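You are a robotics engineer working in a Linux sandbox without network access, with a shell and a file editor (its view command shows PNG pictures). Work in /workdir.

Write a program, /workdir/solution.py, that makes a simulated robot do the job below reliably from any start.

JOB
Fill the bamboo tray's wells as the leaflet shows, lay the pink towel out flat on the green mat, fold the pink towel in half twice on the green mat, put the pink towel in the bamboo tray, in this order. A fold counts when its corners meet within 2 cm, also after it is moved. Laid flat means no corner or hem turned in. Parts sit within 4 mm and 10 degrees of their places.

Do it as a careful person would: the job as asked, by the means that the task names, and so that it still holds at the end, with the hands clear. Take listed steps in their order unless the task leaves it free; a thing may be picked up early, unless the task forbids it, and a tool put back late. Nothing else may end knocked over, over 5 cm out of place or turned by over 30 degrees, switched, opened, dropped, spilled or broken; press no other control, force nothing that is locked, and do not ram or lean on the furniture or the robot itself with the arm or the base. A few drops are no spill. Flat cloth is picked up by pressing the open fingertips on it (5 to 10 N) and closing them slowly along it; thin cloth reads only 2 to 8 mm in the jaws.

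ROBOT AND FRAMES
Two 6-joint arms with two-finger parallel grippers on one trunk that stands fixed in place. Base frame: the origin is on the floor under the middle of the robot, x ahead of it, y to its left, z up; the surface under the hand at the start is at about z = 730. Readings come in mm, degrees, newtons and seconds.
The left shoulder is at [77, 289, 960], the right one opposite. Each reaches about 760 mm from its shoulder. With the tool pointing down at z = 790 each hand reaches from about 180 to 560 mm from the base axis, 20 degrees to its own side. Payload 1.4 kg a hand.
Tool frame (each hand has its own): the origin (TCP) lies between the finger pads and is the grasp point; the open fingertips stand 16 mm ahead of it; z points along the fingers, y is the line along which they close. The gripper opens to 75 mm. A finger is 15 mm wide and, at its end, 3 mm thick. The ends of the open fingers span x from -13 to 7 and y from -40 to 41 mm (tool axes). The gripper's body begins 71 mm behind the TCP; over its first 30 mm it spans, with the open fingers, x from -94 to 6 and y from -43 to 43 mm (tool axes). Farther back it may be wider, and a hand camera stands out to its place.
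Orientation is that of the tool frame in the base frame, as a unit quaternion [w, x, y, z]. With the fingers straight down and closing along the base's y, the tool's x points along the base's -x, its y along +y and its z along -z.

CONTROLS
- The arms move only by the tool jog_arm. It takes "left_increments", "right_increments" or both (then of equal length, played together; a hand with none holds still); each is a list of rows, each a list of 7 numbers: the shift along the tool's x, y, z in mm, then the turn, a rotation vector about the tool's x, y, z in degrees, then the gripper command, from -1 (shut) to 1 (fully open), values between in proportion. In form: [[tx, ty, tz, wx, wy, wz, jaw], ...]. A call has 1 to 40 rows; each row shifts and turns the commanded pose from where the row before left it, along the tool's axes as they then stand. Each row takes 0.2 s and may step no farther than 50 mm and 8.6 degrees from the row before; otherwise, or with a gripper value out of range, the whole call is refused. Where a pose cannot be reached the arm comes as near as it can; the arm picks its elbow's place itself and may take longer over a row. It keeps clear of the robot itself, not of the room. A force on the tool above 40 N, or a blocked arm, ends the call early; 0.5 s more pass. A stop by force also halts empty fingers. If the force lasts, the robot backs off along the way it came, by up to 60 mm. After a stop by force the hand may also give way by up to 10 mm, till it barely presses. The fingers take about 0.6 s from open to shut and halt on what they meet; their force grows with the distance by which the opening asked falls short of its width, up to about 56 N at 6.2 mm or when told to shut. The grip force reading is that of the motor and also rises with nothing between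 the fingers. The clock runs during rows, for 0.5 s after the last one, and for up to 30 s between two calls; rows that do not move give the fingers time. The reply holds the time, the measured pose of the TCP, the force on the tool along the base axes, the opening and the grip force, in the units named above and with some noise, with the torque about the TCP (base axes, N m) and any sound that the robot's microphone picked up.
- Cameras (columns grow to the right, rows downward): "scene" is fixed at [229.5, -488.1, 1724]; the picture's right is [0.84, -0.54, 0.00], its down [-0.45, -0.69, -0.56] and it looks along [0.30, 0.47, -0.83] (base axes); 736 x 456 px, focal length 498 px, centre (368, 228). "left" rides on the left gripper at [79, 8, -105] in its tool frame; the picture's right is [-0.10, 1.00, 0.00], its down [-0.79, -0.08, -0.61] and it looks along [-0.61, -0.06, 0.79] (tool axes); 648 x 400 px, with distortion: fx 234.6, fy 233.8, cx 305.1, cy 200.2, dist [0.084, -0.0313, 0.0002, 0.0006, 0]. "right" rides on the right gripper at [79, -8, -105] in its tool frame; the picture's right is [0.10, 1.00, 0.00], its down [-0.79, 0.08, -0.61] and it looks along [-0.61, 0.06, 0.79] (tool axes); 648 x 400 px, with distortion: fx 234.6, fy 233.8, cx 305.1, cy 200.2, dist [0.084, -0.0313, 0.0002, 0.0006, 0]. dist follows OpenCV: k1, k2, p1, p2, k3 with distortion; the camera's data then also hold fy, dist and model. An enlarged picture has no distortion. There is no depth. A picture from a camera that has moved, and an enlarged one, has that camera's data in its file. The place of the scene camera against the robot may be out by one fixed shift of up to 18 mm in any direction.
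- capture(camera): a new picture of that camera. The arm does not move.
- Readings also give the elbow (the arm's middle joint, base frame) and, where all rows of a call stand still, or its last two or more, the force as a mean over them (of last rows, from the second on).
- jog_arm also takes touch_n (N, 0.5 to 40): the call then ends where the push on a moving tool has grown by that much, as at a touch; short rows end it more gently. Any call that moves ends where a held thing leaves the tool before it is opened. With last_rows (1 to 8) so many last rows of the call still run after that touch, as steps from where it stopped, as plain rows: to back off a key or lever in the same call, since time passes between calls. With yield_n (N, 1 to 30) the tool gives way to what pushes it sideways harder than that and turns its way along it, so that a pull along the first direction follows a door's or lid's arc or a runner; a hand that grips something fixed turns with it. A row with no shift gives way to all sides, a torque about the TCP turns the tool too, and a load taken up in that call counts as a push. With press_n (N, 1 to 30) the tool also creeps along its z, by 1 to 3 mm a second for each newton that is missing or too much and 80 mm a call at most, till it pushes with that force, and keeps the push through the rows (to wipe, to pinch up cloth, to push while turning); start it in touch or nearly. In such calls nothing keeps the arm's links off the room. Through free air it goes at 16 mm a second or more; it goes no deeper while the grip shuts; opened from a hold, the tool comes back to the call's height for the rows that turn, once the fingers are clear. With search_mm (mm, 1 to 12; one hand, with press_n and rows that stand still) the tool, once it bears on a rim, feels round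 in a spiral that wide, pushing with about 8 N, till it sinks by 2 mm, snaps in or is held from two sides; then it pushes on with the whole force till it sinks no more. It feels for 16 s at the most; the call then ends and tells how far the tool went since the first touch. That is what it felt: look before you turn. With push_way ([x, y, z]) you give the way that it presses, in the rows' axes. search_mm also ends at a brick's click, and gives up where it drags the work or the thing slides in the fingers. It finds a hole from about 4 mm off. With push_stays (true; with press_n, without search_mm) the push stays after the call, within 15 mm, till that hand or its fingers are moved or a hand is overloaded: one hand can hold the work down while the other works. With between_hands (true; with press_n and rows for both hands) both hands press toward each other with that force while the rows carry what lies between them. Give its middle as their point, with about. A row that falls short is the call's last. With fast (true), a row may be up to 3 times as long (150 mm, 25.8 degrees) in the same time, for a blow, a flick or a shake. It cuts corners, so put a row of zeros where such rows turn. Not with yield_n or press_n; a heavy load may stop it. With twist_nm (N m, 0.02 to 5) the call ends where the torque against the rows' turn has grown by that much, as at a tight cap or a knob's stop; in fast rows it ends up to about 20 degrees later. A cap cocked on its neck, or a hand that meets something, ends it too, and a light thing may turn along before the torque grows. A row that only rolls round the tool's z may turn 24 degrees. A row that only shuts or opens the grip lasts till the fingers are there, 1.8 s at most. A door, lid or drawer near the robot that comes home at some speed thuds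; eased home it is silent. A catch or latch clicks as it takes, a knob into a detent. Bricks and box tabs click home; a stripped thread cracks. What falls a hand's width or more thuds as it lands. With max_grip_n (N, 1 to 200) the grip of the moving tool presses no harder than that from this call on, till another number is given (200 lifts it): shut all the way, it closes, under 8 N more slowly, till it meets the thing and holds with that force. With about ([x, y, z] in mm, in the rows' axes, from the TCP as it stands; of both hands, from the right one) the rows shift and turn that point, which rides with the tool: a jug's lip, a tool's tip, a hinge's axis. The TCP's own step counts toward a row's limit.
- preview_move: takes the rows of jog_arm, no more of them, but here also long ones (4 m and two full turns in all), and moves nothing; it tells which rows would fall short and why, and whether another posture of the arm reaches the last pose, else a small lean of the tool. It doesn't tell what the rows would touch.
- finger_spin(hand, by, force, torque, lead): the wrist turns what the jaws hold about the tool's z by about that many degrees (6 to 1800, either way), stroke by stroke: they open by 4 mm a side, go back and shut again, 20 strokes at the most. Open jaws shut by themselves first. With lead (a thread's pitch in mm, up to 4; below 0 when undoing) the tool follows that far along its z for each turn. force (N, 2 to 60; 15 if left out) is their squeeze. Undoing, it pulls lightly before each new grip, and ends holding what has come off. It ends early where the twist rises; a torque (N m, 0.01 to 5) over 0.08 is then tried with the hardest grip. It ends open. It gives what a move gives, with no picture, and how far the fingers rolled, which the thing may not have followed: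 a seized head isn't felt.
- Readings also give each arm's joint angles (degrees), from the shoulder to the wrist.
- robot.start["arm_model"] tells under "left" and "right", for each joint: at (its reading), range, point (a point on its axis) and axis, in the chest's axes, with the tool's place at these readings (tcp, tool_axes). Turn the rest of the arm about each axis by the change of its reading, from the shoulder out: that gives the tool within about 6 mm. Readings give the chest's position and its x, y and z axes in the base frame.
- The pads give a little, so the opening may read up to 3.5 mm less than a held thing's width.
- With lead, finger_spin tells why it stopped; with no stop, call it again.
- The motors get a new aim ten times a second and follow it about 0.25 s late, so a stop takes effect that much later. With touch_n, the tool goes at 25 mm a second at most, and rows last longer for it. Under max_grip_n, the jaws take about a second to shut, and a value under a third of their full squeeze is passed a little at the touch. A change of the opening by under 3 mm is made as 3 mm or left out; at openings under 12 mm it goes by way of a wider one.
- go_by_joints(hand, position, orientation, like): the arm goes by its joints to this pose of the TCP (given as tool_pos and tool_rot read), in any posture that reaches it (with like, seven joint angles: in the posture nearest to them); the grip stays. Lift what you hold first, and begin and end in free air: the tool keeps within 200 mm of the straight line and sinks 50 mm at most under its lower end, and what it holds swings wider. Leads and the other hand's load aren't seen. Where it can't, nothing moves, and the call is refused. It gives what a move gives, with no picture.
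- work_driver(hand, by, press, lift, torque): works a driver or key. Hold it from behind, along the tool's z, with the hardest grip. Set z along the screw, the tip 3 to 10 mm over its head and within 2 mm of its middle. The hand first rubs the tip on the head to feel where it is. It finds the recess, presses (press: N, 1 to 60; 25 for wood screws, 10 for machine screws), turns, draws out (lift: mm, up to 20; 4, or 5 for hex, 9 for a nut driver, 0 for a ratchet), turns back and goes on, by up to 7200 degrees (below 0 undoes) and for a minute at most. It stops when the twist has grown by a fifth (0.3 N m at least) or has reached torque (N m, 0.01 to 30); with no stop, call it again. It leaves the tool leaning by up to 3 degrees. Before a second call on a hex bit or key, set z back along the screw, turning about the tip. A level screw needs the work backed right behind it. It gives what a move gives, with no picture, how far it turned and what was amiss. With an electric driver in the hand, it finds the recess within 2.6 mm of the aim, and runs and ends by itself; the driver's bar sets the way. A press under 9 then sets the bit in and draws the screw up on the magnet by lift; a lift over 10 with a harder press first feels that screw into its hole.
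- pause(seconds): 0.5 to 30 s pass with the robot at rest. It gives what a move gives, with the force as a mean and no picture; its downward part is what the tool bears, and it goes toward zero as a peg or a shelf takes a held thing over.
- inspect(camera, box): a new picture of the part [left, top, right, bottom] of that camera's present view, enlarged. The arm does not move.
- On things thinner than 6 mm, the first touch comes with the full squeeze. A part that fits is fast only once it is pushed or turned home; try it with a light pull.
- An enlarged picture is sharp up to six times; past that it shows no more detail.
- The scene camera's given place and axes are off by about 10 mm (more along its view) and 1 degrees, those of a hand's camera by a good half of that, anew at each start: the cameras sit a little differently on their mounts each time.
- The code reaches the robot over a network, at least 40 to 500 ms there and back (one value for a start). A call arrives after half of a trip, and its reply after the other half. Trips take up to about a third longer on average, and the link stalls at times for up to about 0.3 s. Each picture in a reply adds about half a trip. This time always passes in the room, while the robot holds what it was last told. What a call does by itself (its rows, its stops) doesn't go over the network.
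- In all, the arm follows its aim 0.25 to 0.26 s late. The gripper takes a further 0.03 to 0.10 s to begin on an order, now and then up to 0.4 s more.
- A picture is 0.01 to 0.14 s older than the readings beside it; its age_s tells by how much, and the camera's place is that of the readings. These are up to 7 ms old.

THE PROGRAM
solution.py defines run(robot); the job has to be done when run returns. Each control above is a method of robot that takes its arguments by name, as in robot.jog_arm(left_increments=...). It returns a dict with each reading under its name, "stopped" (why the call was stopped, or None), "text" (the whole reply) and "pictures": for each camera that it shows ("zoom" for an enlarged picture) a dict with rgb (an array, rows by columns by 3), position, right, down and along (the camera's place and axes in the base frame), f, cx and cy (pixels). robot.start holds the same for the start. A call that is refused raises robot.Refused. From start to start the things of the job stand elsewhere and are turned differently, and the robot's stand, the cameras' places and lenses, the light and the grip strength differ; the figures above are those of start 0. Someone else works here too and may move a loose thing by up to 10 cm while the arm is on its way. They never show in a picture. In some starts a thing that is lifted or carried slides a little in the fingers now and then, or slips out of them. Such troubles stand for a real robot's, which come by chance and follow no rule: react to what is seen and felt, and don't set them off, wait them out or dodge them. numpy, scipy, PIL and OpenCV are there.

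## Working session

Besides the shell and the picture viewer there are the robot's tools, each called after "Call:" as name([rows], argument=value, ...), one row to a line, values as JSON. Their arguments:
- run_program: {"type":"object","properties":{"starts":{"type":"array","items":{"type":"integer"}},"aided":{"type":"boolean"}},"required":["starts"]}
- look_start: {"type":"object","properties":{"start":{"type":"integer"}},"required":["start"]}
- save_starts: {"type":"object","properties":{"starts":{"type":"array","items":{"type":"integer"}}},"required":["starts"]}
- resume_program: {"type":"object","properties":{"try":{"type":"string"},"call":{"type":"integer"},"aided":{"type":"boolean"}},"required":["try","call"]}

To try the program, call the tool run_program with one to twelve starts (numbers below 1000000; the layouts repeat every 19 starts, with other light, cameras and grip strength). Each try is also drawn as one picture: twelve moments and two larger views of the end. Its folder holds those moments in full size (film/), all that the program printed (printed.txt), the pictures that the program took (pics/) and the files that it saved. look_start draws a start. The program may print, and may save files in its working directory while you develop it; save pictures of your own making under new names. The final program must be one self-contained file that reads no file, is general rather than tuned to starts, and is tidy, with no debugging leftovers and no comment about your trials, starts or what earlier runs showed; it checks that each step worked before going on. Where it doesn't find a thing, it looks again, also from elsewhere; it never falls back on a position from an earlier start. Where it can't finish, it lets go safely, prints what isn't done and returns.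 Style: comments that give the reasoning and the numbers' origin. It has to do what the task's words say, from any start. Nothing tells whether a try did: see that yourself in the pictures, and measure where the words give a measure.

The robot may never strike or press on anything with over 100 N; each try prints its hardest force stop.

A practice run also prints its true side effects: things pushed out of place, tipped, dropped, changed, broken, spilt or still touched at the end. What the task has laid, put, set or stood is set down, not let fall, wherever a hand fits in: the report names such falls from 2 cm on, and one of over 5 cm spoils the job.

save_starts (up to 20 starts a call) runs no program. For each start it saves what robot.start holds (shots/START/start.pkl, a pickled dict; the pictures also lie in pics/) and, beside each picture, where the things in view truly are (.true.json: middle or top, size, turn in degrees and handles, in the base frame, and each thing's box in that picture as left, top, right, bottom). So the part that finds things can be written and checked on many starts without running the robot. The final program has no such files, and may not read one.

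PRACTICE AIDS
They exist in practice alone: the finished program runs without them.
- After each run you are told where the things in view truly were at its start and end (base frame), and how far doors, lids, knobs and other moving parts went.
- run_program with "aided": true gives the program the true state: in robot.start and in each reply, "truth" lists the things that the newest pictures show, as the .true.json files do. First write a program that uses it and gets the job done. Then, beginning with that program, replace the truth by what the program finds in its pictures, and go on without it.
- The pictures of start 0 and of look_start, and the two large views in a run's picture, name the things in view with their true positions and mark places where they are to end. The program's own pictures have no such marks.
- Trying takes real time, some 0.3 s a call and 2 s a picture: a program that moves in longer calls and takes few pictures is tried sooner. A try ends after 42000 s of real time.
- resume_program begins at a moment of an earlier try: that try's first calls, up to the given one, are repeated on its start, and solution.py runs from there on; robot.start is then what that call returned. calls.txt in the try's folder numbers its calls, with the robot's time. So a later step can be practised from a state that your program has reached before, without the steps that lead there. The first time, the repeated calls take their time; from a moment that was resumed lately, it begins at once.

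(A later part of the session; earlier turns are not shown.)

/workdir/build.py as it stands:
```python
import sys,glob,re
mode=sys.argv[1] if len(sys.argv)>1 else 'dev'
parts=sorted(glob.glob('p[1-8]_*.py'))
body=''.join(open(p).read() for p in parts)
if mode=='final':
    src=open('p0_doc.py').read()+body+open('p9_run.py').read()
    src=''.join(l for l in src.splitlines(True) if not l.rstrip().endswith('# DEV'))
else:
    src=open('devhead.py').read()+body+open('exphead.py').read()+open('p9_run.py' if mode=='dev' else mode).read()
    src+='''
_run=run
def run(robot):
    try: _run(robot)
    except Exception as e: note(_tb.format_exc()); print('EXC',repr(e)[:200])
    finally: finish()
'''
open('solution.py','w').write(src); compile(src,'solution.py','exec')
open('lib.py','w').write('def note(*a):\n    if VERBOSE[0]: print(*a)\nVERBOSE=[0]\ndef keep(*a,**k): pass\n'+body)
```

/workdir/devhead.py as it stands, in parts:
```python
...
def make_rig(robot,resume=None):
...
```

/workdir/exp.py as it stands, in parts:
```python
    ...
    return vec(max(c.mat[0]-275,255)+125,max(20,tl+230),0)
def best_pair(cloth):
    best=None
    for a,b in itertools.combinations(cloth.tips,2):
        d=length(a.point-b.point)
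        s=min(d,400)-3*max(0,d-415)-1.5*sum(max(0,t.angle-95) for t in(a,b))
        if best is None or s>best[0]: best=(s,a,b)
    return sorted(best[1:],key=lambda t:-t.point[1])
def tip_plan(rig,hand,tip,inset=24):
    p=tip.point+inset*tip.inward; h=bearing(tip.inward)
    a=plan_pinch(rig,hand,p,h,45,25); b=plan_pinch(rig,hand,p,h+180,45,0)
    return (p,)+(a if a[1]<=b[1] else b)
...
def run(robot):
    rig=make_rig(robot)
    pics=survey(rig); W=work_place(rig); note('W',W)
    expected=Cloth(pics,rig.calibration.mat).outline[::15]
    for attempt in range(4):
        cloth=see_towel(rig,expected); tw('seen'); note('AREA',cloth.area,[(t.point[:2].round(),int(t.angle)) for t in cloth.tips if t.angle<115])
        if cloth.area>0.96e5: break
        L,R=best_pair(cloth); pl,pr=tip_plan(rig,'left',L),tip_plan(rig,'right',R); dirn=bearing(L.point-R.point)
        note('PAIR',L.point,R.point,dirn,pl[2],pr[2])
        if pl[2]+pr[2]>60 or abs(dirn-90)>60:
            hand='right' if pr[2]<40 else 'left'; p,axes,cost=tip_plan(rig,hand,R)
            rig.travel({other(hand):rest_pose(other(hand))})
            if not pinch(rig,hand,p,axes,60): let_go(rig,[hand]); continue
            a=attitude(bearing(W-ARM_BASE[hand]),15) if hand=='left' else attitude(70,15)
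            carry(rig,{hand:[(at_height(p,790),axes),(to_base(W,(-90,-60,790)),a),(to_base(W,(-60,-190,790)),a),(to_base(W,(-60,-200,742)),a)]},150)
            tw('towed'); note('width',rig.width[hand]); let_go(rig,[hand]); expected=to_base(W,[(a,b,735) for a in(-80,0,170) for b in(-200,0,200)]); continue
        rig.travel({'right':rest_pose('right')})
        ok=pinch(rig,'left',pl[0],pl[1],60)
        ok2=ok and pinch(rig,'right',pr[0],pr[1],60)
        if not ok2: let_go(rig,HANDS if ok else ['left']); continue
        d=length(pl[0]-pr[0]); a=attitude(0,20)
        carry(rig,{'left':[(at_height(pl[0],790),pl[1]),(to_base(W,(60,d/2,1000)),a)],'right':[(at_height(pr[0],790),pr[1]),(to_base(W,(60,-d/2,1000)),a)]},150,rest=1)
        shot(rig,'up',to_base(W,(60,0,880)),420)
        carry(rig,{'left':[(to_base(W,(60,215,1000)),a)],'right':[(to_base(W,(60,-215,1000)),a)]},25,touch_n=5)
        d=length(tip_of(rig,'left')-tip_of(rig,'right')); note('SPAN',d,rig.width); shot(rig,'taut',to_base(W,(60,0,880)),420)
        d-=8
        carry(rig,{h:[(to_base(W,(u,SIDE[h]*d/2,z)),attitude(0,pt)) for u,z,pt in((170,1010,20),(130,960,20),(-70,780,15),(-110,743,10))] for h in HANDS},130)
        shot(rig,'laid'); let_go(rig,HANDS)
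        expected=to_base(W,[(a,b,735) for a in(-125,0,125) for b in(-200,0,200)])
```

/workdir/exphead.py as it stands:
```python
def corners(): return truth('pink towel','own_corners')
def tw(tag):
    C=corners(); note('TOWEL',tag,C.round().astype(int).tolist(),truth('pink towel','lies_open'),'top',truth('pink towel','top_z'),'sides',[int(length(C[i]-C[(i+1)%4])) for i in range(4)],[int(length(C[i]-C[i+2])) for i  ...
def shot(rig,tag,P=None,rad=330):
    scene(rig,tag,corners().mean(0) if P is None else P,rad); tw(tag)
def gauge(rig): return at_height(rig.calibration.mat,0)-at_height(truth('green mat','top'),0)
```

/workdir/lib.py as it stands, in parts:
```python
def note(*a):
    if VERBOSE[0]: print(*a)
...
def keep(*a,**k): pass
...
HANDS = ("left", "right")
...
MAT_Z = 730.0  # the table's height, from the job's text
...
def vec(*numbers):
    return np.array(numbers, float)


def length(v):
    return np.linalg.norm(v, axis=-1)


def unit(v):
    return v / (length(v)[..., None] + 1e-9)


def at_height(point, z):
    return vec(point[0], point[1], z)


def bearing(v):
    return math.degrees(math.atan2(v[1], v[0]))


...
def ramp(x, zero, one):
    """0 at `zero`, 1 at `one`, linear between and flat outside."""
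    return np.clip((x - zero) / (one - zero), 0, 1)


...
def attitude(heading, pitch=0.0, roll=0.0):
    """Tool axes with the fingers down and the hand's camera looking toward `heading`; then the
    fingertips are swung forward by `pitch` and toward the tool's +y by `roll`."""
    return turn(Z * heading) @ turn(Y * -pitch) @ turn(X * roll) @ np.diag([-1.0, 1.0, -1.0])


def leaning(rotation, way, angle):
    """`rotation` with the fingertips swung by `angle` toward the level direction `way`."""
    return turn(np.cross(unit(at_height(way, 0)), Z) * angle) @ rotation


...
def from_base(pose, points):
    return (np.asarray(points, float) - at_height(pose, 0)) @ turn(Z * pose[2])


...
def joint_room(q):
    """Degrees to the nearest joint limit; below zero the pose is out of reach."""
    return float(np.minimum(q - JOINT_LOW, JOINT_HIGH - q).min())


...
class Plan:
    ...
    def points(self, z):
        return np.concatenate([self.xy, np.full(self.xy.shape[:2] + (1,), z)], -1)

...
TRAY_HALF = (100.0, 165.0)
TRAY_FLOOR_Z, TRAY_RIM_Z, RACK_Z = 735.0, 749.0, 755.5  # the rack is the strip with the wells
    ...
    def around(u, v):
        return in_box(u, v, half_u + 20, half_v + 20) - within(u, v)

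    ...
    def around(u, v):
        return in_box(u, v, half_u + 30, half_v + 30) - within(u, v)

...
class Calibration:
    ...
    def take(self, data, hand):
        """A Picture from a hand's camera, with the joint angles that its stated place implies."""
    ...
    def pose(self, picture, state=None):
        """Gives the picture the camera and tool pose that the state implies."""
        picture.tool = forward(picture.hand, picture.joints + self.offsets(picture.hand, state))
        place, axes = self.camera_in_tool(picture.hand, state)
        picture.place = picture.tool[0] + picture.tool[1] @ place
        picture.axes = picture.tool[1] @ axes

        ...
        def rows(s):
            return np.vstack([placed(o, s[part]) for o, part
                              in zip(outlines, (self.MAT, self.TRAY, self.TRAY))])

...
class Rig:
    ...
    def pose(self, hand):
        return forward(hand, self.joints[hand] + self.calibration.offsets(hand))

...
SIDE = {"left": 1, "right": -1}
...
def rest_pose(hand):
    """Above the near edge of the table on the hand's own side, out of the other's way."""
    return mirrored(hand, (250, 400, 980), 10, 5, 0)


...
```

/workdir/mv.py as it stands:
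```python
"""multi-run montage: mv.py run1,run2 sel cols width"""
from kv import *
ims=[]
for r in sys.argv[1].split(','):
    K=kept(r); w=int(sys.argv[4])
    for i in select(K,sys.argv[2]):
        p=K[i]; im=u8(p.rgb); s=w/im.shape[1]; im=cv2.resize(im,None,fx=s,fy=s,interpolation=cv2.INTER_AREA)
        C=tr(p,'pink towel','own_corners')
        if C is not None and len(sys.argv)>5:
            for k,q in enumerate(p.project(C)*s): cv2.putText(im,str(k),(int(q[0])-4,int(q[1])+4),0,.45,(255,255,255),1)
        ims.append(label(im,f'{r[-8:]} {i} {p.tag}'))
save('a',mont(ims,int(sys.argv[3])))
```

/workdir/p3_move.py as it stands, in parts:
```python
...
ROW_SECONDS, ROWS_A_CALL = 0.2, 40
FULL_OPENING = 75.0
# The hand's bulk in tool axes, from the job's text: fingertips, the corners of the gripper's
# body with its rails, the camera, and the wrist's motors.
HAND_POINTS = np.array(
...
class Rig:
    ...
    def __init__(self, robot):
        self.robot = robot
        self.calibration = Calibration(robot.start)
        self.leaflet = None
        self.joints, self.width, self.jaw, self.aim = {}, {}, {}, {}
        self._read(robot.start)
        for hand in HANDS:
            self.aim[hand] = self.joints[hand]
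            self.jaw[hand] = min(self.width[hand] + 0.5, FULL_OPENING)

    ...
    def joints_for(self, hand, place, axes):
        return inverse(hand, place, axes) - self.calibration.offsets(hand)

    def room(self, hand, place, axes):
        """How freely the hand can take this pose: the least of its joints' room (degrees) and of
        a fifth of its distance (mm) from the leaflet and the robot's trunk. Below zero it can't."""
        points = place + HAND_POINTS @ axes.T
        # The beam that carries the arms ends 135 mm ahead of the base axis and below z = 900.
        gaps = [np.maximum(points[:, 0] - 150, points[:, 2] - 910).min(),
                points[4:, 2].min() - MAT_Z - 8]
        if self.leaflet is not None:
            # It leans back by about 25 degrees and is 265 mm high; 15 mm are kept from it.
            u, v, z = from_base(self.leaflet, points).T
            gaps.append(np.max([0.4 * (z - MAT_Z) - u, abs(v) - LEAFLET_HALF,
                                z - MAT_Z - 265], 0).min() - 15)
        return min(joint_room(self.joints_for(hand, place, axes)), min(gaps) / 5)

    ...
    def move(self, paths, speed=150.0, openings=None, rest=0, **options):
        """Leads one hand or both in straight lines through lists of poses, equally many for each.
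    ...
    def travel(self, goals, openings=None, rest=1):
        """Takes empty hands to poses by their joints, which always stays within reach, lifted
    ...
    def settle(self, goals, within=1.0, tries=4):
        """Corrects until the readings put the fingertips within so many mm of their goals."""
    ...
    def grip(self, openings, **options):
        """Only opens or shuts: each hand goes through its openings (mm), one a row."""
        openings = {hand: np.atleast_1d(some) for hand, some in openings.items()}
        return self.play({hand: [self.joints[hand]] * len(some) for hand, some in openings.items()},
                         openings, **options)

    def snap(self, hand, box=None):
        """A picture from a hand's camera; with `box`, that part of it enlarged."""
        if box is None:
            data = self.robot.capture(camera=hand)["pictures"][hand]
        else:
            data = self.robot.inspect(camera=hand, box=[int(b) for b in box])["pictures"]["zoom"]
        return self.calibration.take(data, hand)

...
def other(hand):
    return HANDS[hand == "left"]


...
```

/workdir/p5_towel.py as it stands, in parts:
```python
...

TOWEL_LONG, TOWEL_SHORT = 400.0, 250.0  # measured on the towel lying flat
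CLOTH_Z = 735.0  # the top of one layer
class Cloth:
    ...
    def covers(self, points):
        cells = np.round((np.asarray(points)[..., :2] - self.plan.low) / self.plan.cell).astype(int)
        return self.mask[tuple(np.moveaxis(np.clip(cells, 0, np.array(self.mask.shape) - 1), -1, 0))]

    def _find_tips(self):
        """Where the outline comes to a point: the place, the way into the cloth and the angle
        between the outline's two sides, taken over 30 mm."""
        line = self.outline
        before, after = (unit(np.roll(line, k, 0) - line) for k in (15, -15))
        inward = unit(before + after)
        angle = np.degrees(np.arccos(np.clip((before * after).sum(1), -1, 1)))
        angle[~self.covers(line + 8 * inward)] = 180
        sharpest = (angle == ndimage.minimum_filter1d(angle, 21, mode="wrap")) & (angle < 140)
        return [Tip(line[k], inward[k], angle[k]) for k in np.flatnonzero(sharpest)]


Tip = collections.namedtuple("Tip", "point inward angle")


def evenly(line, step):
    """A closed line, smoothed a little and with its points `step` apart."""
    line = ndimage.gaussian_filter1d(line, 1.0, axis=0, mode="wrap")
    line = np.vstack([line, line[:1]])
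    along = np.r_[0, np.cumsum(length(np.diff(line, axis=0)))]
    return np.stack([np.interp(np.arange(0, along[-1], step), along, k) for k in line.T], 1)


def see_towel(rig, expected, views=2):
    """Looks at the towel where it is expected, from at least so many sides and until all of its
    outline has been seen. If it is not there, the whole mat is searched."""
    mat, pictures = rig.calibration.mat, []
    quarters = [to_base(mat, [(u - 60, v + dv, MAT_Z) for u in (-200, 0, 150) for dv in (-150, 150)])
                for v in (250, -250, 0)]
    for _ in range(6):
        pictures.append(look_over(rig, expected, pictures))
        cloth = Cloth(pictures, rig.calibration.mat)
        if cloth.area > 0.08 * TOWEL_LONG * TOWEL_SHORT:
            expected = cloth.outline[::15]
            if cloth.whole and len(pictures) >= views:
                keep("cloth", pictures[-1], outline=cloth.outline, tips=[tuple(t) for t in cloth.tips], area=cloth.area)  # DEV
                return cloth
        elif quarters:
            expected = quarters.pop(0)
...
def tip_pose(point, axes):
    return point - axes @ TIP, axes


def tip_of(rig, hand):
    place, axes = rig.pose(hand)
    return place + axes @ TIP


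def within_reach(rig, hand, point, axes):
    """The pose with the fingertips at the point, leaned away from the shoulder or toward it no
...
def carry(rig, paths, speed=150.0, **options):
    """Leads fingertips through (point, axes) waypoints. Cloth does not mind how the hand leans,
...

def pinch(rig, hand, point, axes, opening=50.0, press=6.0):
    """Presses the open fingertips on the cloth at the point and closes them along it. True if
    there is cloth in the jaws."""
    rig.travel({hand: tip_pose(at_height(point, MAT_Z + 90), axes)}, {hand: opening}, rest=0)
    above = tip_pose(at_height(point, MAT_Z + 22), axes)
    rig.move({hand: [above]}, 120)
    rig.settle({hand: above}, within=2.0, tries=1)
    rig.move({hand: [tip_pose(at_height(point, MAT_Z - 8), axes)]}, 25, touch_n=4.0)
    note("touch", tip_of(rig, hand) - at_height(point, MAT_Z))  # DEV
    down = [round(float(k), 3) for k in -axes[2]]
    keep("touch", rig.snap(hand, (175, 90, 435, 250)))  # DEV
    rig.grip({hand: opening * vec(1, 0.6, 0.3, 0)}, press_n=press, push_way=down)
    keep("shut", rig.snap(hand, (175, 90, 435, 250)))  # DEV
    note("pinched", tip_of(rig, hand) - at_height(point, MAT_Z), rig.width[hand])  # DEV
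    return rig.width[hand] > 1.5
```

```bash
cd /workdir
python - <<'EOF'
s=open('p3_move.py').read()
s=s.replace('''        self.leaflet = None
''','''        self.leaflet = None
        self.standing = [(0, 0, *TRAY_HALF)]  # where parts stand in the tray: u, v and half sizes
''')
s=s.replace('''        a fifth of its distance (mm) from the leaflet and the robot's trunk. Below zero it can't."""''','''        half its distance (mm) from the things around. Below zero it can't."""''')
s=s.replace('''        return min(joint_room(self.joints_for(hand, place, axes)), min(gaps) / 5)''','''        u, v, z = from_base(self.calibration.tray, points[4:]).T
        for at_u, at_v, half_u, half_v, top in [(0, 0, *TRAY_HALF, RACK_Z)] + [
                (*box, PARTS_TOP) for box in self.standing]:
            gaps.append(np.max([abs(u - at_u) - half_u, abs(v - at_v) - half_v, z - top], 0).min() - 6)
        return min(joint_room(self.joints_for(hand, place, axes)), min(gaps) / 2)''')
s=s.replace("FULL_OPENING = 75.0\n","FULL_OPENING = 75.0\nPARTS_TOP = 816.0  # no part stands higher, in the tray or in its well\n")
open('p3_move.py','w').write(s)

s=open('p5_towel.py').read()
a=s.index('    def _find_tips(self):'); b=s.index('def evenly(')
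s=s[:a]+'''    def _find_tips(self):
        """Where the outline comes to a point, judged over 30 mm to either side."""
        line = self.outline
        before, after = (unit(np.roll(line, k, 0) - line) for k in (15, -15))
        inward = unit(before + after)
        angle = np.degrees(np.arccos(np.clip((before * after).sum(1), -1, 1)))
        angle[~self.covers(line + 8 * inward)] = 180
        sharpest = (angle == ndimage.minimum_filter1d(angle, 21, mode="wrap")) & (angle < 140)
        tips = []
        for k in np.flatnonzero(sharpest):
            # A corner that lies out has two straight hems, 80 mm long at least, at a right angle.
            hems = [line.take(k + way * np.arange(5, 41), 0, mode="wrap") for way in (-1, 1)]
            sides = [unit(hem[-1] - hem[0]) for hem in hems]
            bow = max(abs(np.cross(hem - hem[0], side)[:, 2]).max() for hem, side in zip(hems, sides))
            square = ramp(abs(sides[0] @ sides[1]), 0.4, 0.15) * ramp(bow, 8, 3)
            tips.append(Tip(line[k], inward[k], angle[k], sides, square))
        return tips


Tip = collections.namedtuple("Tip", "point inward angle sides square")


def long_hem(cloth):
    """The two tips most likely to be the ends of a long hem, the left one first: about as far
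    apart as that hem is long, and best of all square corners whose sides point at each other."""
    def likelihood(pair):
        way = pair[0].point - pair[1].point
        score = -max(TOWEL_LONG - 5 - length(way), 2.5 * (length(way) - TOWEL_LONG - 10), 0)
        for tip in pair:
            aligned = max(abs(side @ unit(way)) for side in tip.sides)
            score += 60 * tip.square * ramp(aligned, 0.85, 0.97) - max(tip.angle - 100, 0)
        return score

    return sorted(max(itertools.combinations(cloth.tips, 2), key=likelihood),
                  key=lambda tip: -tip.point[1])


'''+s[b:]
a=s.index('def pinch(')
s=s[:a]+'''def pinch(rig, hand, point, axes, opening=50.0, press=6.0):
    """Presses the open fingertips on the cloth at the point and closes them along it. True if
    there is cloth in the jaws."""
    rig.travel({hand: tip_pose(at_height(point, MAT_Z + 80), axes)}, {hand: opening}, rest=0)
    # A pitched finger's end reaches 10 mm to either side of its middle, so one edge is lower.
    edge = 10 * abs(axes[2, 0])
    above = tip_pose(at_height(point, MAT_Z + 16 + edge), axes)
    rig.move({hand: [above]}, 120)
    rig.settle({hand: above}, within=2.0, tries=1)
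    down = [round(float(k), 3) for k in -axes[2]]
    for _ in range(4):
        before = tip_of(rig, hand)[2]
        rig.grip({hand: [opening] * 5}, press_n=press, push_way=down)
        note("pressed", tip_of(rig, hand) - at_height(point, MAT_Z + edge))  # DEV
        if before - tip_of(rig, hand)[2] < 2 or tip_of(rig, hand)[2] < MAT_Z + edge + 1:
            break
    keep("touch", rig.snap(hand, (175, 90, 435, 250)))  # DEV
    rig.grip({hand: opening * vec(0.6, 0.3, 0)}, press_n=press, push_way=down)
    keep("shut", rig.snap(hand, (175, 90, 435, 250)))  # DEV
    note("pinched", tip_of(rig, hand) - at_height(point, MAT_Z + edge), rig.width[hand])  # DEV
    return rig.width[hand] > 1.0
'''
open('p5_towel.py','w').write(s)
s=open('exp.py').read()
a=s.index('def best_pair'); b=s.index('def tip_plan')
s=s[:a]+s[b:]
s=s.replace('best_pair(cloth)','long_hem(cloth)').replace("if pl[2]+pr[2]>60 or abs(dirn-90)>60:","if pl[2]+pr[2]>100 or abs(dirn-90)>65 or length(L.point-R.point)<320:")
s=s.replace("(-90,-60,790)","(-90,-40,790)").replace("(-60,-190,790)","(-70,-160,790)").replace("(-60,-200,742)","(-70,-170,742)").replace("tl+230","tl+240").replace('inset=24','inset=20')
open('exp.py','w').write(s)
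EOF
python build.py exp.py
```

```text
(no output)
```

Call:
run_program(starts=[15,9,12], aided=true)

```text
start 15: the program ran to its end; ended at 160 s after 105 calls; force stops 0; side effects: none; picture: runs/013_start15/film.png
truly, at the start (base frame, mm): base coat bottle middle [435.0, -405.0, 772.0], turned -90.0 degrees; colour coat bottle middle [370.0, -355.0, 772.0], turned -90.0 degrees; gloss coat bottle middle [305.0, -305.0, 772.0], turned -90.0 degrees; nail oil bottle middle [440.0, -305.0, 772.0], turned -90.0 degrees; sanding block middle [300.0, -403.0, 772.0], turned -90.0 degrees; pink towel middle [484.0, 207.0, 755.0], its own corners [[554.0, 289.0, 733.0], [438.0, 221.0, 733.0], [368.0, 155.0, 733.0], [628.0, 228.0, 733.0]], 26% lying open; green mat top [510.0, -35.0, 730.0], turned 90.0 degrees; bamboo tray top [373.0, -355.0, 735.0], turned -90.0 degrees; bamboo tray middle [400.0, -355.0, 743.0], turned -90.0 degrees; swatch stick middle [474.0, -568.0, 748.0], turned 89.0 degrees; swatch stick middle [508.0, -568.0, 748.0], turned 90.0 degrees
truly, at the end (base frame, mm): base coat bottle middle [435.0, -405.0, 772.0], turned -90.0 degrees; colour coat bottle middle [370.0, -355.0, 772.0], turned -90.0 degrees; gloss coat bottle middle [305.0, -305.0, 772.0], turned -90.0 degrees; nail oil bottle middle [440.0, -305.0, 772.0], turned -90.0 degrees; sanding block middle [300.0, -403.0, 772.0], turned -90.0 degrees; pink towel middle [358.0, 26.0, 733.0], its own corners [[209.0, 225.0, 734.0], [229.0, -188.0, 735.0], [502.0, -178.0, 733.0], [485.0, 240.0, 733.0]], 100% lying open; green mat top [510.0, -35.0, 730.0], turned 90.0 degrees; bamboo tray top [373.0, -355.0, 735.0], turned -90.0 degrees

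start 9: the program ran to its end; ended at 106 s after 71 calls; force stops 0; side effects: none; picture: runs/013_start9/film.png
truly, at the start (base frame, mm): base coat bottle middle [435.0, -355.0, 772.0], turned -90.0 degrees; colour coat bottle middle [370.0, -305.0, 772.0], turned -90.0 degrees; gloss coat bottle middle [305.0, -255.0, 772.0], turned -90.0 degrees; nail oil bottle middle [440.0, -255.0, 772.0], turned -90.0 degrees; sanding block middle [300.0, -353.0, 772.0], turned -90.0 degrees; pink towel middle [430.0, 200.0, 755.0], its own corners [[479.0, 296.0, 733.0], [383.0, 202.0, 733.0], [327.0, 128.0, 733.0], [563.0, 257.0, 733.0]], 27% lying open; green mat top [510.0, 15.0, 730.0], turned 90.0 degrees; bamboo tray top [373.0, -305.0, 735.0], turned -90.0 degrees; swatch stick middle [474.0, -518.0, 748.0], turned 89.0 degrees; swatch stick middle [508.0, -518.0, 748.0], turned 90.0 degrees; bamboo tray middle [400.0, -305.0, 743.0], turned -90.0 degrees; swatch stick middle [541.0, -518.0, 748.0], turned 91.0 degrees; stick rest middle [560.0, -520.0, 737.0], turned -90.0 degrees; swatch stick middle [579.0, -518.0, 748.0], turned 89.0 degrees; swatch stick middle [613.0, -518.0, 748.0], turned 90.0 degrees; fan stand middle [525.0, -735.0, 762.0], turned -90.0 degrees
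truly, at the end (base frame, mm): base coat bottle middle [435.0, -355.0, 772.0], turned -90.0 degrees; colour coat bottle middle [370.0, -305.0, 772.0], turned -90.0 degrees; gloss coat bottle middle [305.0, -255.0, 772.0], turned -90.0 degrees; nail oil bottle middle [440.0, -255.0, 772.0], turned -90.0 degrees; sanding block middle [300.0, -353.0, 772.0], turned -90.0 degrees; pink towel middle [372.0, 33.0, 735.0], its own corners [[516.0, 230.0, 736.0], [482.0, -69.0, 739.0], [240.0, -166.0, 753.0], [241.0, 230.0, 738.0]], 87% lying open; green mat top [510.0, 15.0, 730.0], turned 90.0 degrees; bamboo tray top [373.0, -305.0, 735.0], turned -90.0 degrees; bamboo tray middle [400.0, -305.0, 743.0], turned -90.0 degrees

start 12: the program ran to its end; ended at 156 s after 101 calls; force stops 0; side effects: none; picture: runs/013_start12/film.png
truly, at the start (base frame, mm): base coat bottle middle [448.0, -383.0, 772.0], turned -88.0 degrees; colour coat bottle middle [381.0, -336.0, 772.0], turned -88.0 degrees; gloss coat bottle middle [314.0, -289.0, 772.0], turned -88.0 degrees; nail oil bottle middle [449.0, -283.0, 772.0], turned -88.0 degrees; sanding block middle [313.0, -387.0, 772.0], turned -88.0 degrees; pink towel middle [432.0, 149.0, 752.0], its own corners [[501.0, 236.0, 733.0], [386.0, 165.0, 733.0], [324.0, 108.0, 734.0], [585.0, 154.0, 733.0]], 28% lying open; green mat top [510.0, -35.0, 730.0], turned 90.0 degrees; bamboo tray top [385.0, -336.0, 735.0], turned -88.0 degrees; bamboo tray middle [411.0, -335.0, 743.0], turned -88.0 degrees; swatch stick middle [474.0, -568.0, 748.0], turned 89.0 degrees; leaflet middle [742.0, -97.0, 863.0], turned -78.0 degrees; swatch stick middle [508.0, -568.0, 748.0], turned 90.0 degrees
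truly, at the end (base frame, mm): base coat bottle middle [448.0, -384.0, 772.0], turned -88.0 degrees; colour coat bottle middle [381.0, -336.0, 772.0], turned -88.0 degrees; gloss coat bottle middle [314.0, -289.0, 772.0], turned -88.0 degrees; nail oil bottle middle [449.0, -283.0, 772.0], turned -89.0 degrees; sanding block middle [313.0, -387.0, 772.0], turned -88.0 degrees; pink towel middle [336.0, 42.0, 734.0], its own corners [[266.0, 209.0, 745.0], [237.0, -183.0, 735.0], [505.0, -136.0, 733.0], [416.0, 273.0, 736.0]], 92% lying open; green mat top [510.0, -35.0, 730.0], turned 90.0 degrees; bamboo tray top [385.0, -336.0, 735.0], turned -88.0 degrees
```

```bash
cd /workdir; for s in 15 9 12; do ./lg 013_start$s 'TOWEL seen|pinched|Error|Trouble|real|PAIR|SPAN|width' 170; done; ./lg 013_start15 'press' 160 | head -14; python cv.py 013_start15,013_start9,013_start12
```

```text
#24 26s TOWEL seen [[554, 289, 733], [438, 221, 733], [368, 155, 733], [628, 228, 733]] 0.26 top 802.0 sides [134, 96, 270, 95] [229, 190]
#24 26s PAIR [623.8 218.6 735. ] [366.1 150.5 735. ] 14.8 15.0 0.0
#33 41s pinched [0.5 3.  1.4] 3.9
#34 46s width 3.9
#40 57s TOWEL seen [[369, 214, 735], [352, 32, 733], [319, -169, 733], [583, 87, 733]] 0.51 top 774.0 sides [182, 203, 367, 248] [386, 237]
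#40 57s PAIR [574.   80.4 735. ] [ 308.  -171.3  735. ] 43.4 15.0 0.0
#49 68s pinched [ 1.  -1.3  3. ] 3.1
#58 81s pinched [9.1 4.7 1.3] 5.9
#61 88s SPAN 320.6 {'left': 2.7, 'right': 5.9}
#72 105s TOWEL seen [[498, 192, 736], [428, -217, 734], [309, -145, 767], [290, 195, 760]] 0.82 top 768.0 sides [414, 142, 340, 209] [387, 435]
#72 105s PAIR [495.3 183.6 735. ] [ 420.1 -221.5  735. ] 79.5 0.0 5.0
#82 121s pinched [-4.9  2.4  1.9] 3.9
#91 137s pinched [-2.7 -0.2  1.5] 3.5
#94 143s SPAN 368.9 {'left': 3.9, 'right': 3.5}
#105 160s TOWEL seen [[209, 225, 734], [229, -188, 735], [502, -178, 733], [485, 240, 733]] 1.0 top 738.0 sides [413, 273, 418, 276] [498, 498]
#105 160s real time 420.7
#24 26s TOWEL seen [[479, 296, 733], [383, 202, 733], [327, 128, 733], [563, 257, 733]] 0.27 top 805.0 sides [134, 92, 268, 92] [226, 188]
#24 26s PAIR [537.3 264.2 735. ] [312.3 126.8 735. ] 31.4 0.0 0.0
#33 42s pinched [2.7 5.6 3.4] 4.7
#34 47s width 4.0
#40 58s TOWEL seen [[364, 250, 734], [357, 84, 733], [301, -148, 735], [578, 141, 733]] 0.52 top 771.0 sides [166, 238, 400, 240] [402, 228]
#40 58s PAIR [559.9 133.8 735. ] [ 287.6 -154.6  735. ] 46.6 10.0 20.0
#48 70s pinched [2.8 0.1 3.4] 4.0
#57 81s pinched [-2.6 -0.7 -1.8] 3.4
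#60 86s SPAN 347.6 {'left': 4.0, 'right': 3.4}
#71 106s TOWEL seen [[516, 230, 736], [482, -69, 739], [240, -166, 753], [241, 230, 738]] 0.87 top 760.0 sides [300, 261, 396, 275] [482, 384]
#71 106s real time 248.2
#24 25s TOWEL seen [[501, 236, 733], [386, 165, 733], [324, 108, 734], [585, 154, 733]] 0.28 top 796.0 sides [135, 84, 265, 117] [218, 199]
#24 25s PAIR [598. 138. 735.] [316.5  67.8 735. ] 14.0 15.0 0.0
#33 38s pinched [ 2.4  1.1 -0.6] 6.0
#34 42s width 5.8
#40 53s TOWEL seen [[363, 199, 734], [319, 25, 733], [280, -147, 733], [563, 84, 748]] 0.5 top 775.0 sides [179, 176, 365, 231] [355, 251]
#40 53s PAIR [577.4  73.8 735. ] [ 311.7 -184.6  735. ] 44.2 20.0 5.0
#49 65s pinched [ 0.4 -1.5  0.2] 2.3
#57 78s pinched [ 6.8  3.9 -0.3] 4.6
#60 84s SPAN 330.1 {'left': 2.3, 'right': 4.6}
#69 100s TOWEL seen [[413, 187, 733], [423, -223, 734], [262, -173, 762], [269, 202, 750]] 0.76 top 783.0 sides [410, 170, 375, 145] [391, 452]
#69 100s PAIR [454.7 183.6 735. ] [ 420.6 -229.2  735. ] 85.3 0.0 5.0
#78 114s pinched [-10.3   1.9   1.1] 4.6
#87 132s pinched [ 0.6  2.6 -0.3] 5.5
#90 138s SPAN 372.8 {'left': 4.4, 'right': 3.5}
#101 156s TOWEL seen [[266, 209, 745], [237, -183, 735], [505, -136, 733], [416, 273, 736]] 0.92 top 756.0 sides [393, 272, 418, 163] [419, 489]
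#101 156s real time 414.4
#29 38s   jog 5 {'press_n': 6.0, 'push_way': [0.423, -0.0, 0.906]} r [376.6, 160.5, 752.8] F[-3.3, -2.7, 6.7] w60.1 g0.0 
#29 38s pressed [-0.8 -3.2  2.2]
#30 39s   jog 5 {'press_n': 6.0, 'push_way': [0.423, -0.0, 0.906]} r [376.7, 160.5, 752.6] F[-1.8, -0.9, 8.8] w59.7 g0.1 
#30 39s pressed [-0.7 -3.3  2.1]
#32 41s   jog 3 {'press_n': 6.0, 'push_way': [0.423, -0.0, 0.906]} r [377.8, 166.4, 752.2] F[-2.8, -2.8, 8.9] w3.9 g53.8 
#45 64s   jog 5 {'press_n': 6.0, 'push_way': [0.259, -0.0, 0.966]} l [548.7, 83.4, 750.7] F[-0.9, 1.2, 4.6] w60.1 g0.1 
#45 64s pressed [-2.4  1.3  2.9]
#46 66s   jog 5 {'press_n': 6.0, 'push_way': [0.259, -0.0, 0.966]} l [548.5, 83.3, 749.9] F[0.6, 0.8, 8.7] w60.1 g0.0 
#46 66s pressed [-2.6  1.2  2.1]
#48 68s   jog 3 {'press_n': 6.0, 'push_way': [0.259, -0.0, 0.966]} l [551.9, 81.0, 750.8] F[3.6, -1.9, 9.4] w3.1 g54.1 
#53 75s   jog 5 {'press_n': 6.0, 'push_way': [-0.0, -0.0, 1.0]} r [312.0, -142.8, 754.1] F[-0.7, -0.3, 1.9] w60.5 g0.1 
#53 75s pressed [-1.  -1.1  6.1]
#54 77s   jog 5 {'press_n': 6.0, 'push_way': [-0.0, -0.0, 1.0]} r [312.0, -142.9, 749.6] F[-1.5, -2.8, 12.7] w60.1 g0.0 
#54 77s pressed [-1.  -1.1  1.6]
```

View /workdir/v/b.png

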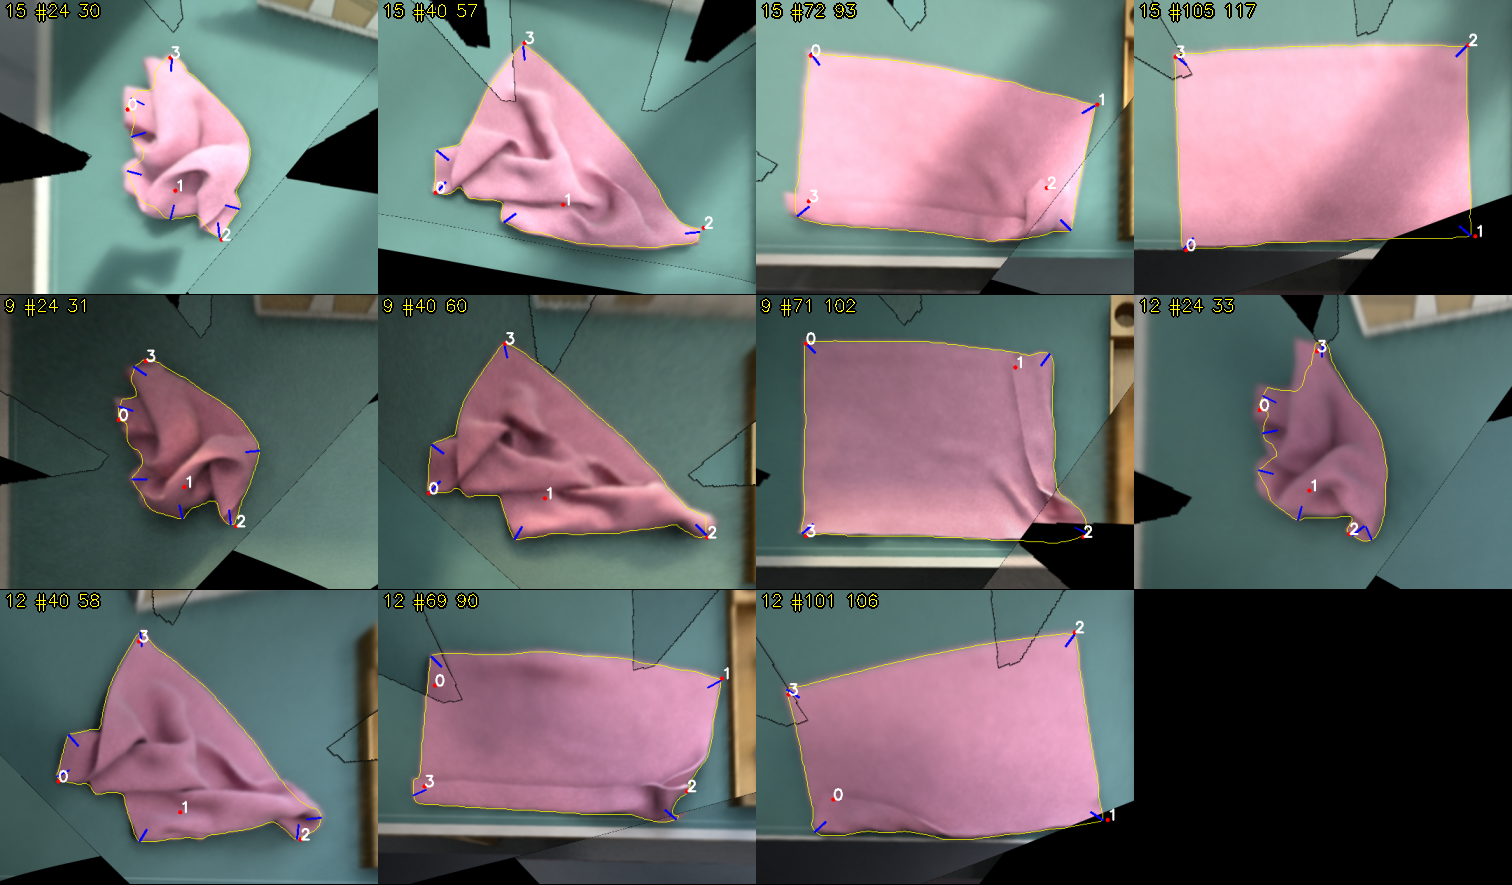

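```bash
cd /workdir
cp exp.py exp_flat1.py
sed -i 's/^TOWEL_LONG, TOWEL_SHORT = 400.0, 250.0/TOWEL_LONG, TOWEL_SHORT = 418.0, 276.0/' p5_towel.py
cat >> exphead.py <<'EOF'
def let_go(rig,hands,opening=30):
    rig.grip({h:opening for h in hands}); 
    rig.move({h:[(rig.pose(h)[0]-30*rig.pose(h)[1][:,2]+10*Z,rig.pose(h)[1]),within_reach(rig,h,at_height(tip_of(rig,h),850),rig.pose(h)[1])] for h in hands},150)
def own(rig,hand,tag): keep(tag,rig.snap(hand,(145,50,465,250)))
EOF
cat > exp.py <<'EOF'
def run(robot):
    rig=make_rig(robot,('013_start15',105)); rig.snap('left')
    C=corners()+gauge(rig); tw('start')
    far={'left':C[3],'right':C[2]}; near={'left':C[0],'right':C[1]}
    u=unit(at_height(C[3]+C[2]-C[0]-C[1],0)); v=np.cross(Z,u); yaw=bearing(u)
    P={'left':dict(heading=-90,pitch=0,opening=30,iu=3,iv=15),'right':dict(heading=90,pitch=0,opening=44,iu=10,iv=15)}
    rig.travel({h:rest_pose(h) for h in HANDS})
    ax={}; 
    for h in HANDS:
        p=P[h]; ax[h]=attitude(yaw+p['heading'],p['pitch']); pinch(rig,h,far[h]-u*p['iu']-SIDE[h]*v*p['iv'],ax[h],p['opening'])
    tw('pinched')
    def path(h,ks):
        a=at_height(tip_of(rig,h),0); b=at_height(near[h]+u*8-SIDE[h]*v*P[h]['iv'],0)
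        return [(a+(b-a)*k+Z*(730+z),leaning(ax[h],u,l)) for k,z,l in ks]
    A={h:path(h,((0.03,30,0),(0.25,90,0),(0.5,115,10),(0.75,85,25),(0.95,35,35),(1,18,40))) for h in HANDS}
    carry(rig,{h:A[h][:3] for h in HANDS},120); shot(rig,'top'); [own(rig,h,'own') for h in HANDS]
    carry(rig,{h:A[h][3:] for h in HANDS},100,rest=1); shot(rig,'down'); [own(rig,h,'own') for h in HANDS]; note(rig.width)
    let_go(rig,HANDS); shot(rig,'free')
    see_towel(rig,corners())
EOF
python build.py exp.py
```

```text
(no output)
```

Call:
resume_program(try="013_start15", call=105, aided=true)

```text
start 15: the program ran to its end; ended at 192 s after 23 calls; force stops 0; side effects: mani towel is still touched; picture: runs/014_start15/film.png
truly, at the start (base frame, mm): base coat bottle middle [435.0, -405.0, 772.0], turned -90.0 degrees; colour coat bottle middle [370.0, -355.0, 772.0], turned -90.0 degrees; gloss coat bottle middle [305.0, -305.0, 772.0], turned -90.0 degrees; nail oil bottle middle [440.0, -305.0, 772.0], turned -90.0 degrees; sanding block middle [300.0, -403.0, 772.0], turned -90.0 degrees; pink towel middle [484.0, 207.0, 755.0], its own corners [[554.0, 289.0, 733.0], [438.0, 221.0, 733.0], [368.0, 155.0, 733.0], [628.0, 228.0, 733.0]], 26% lying open; green mat top [510.0, -35.0, 730.0], turned 90.0 degrees; bamboo tray top [373.0, -355.0, 735.0], turned -90.0 degrees; bamboo tray middle [400.0, -355.0, 743.0], turned -90.0 degrees; swatch stick middle [474.0, -568.0, 748.0], turned 89.0 degrees; swatch stick middle [508.0, -568.0, 748.0], turned 90.0 degrees
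truly, at the end (base frame, mm): base coat bottle middle [435.0, -405.0, 772.0], turned -90.0 degrees; colour coat bottle middle [370.0, -355.0, 772.0], turned -90.0 degrees; gloss coat bottle middle [305.0, -305.0, 772.0], turned -90.0 degrees; nail oil bottle middle [440.0, -305.0, 772.0], turned -90.0 degrees; sanding block middle [300.0, -403.0, 772.0], turned -90.0 degrees; pink towel middle [359.0, 30.0, 734.0], its own corners [[212.0, 227.0, 734.0], [237.0, -190.0, 735.0], [514.0, -164.0, 733.0], [437.0, 240.0, 785.0]], 97% lying open; green mat top [510.0, -35.0, 730.0], turned 90.0 degrees; bamboo tray top [373.0, -355.0, 735.0], turned -90.0 degrees; bamboo tray middle [400.0, -355.0, 743.0], turned -90.0 degrees; leaflet middle [738.0, -121.0, 863.0], turned -105.0 degrees; swatch stick middle [474.0, -568.0, 748.0], turned 89.0 degrees; swatch stick middle [508.0, -568.0, 748.0], turned 90.0 degrees; swatch stick middle [541.0, -568.0, 748.0], turned 91.0 degrees; stick rest middle [560.0, -570.0, 737.0], turned -90.0 degrees; swatch stick middle [613.0, -568.0, 748.0], turned 90.0 degrees; swatch stick middle [646.0, -568.0, 748.0], turned 91.0 degrees
EXC Trouble("the towel's way is out of the left arm's reach")
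```

```bash
cd /workdir; ./lg 014_start15 'TOWEL|pinched|Error|Trouble|real|left' 170; python mv.py 014_start15 0: 5 370
```

```text
#106 0s TOWEL start [[209, 225, 734], [229, -188, 735], [502, -178, 733], [485, 240, 733]] 1.0 top 738.0 sides [413, 273, 418, 276] [498, 498]
#116 177s pinched [-1.8  6.1  4.4] 1.6
#124 189s pinched [ 2.5 -3.4  0.8] 0.0
#124 189s TOWEL pinched [[213, 228, 734], [236, -190, 735], [504, -176, 731], [479, 244, 736]] 1.0 top 740.0 sides [418, 268, 420, 266] [497, 497]
#125 191s   jog 10  l [440.4, 225.2, 796.1] F[0.2, -0.6, -0.7] w1.2 g54.8 r [459.6, -169.6, 794.8] F[0.5, 0.2, -0.1] w0.0 g41.9 ['stopped in row 4 (right hand): the held 
#126 191s TOWEL top [[212, 227, 734], [237, -190, 735], [514, -164, 733], [438, 240, 785]] 0.97 top 785.0 sides [417, 278, 414, 232] [494, 477]
    raise Trouble(f"the towel's way is out of the {hand} arm's reach")
<run_path>.Trouble: the towel's way is out of the left arm's reach
#128 191s real time 494.3
```

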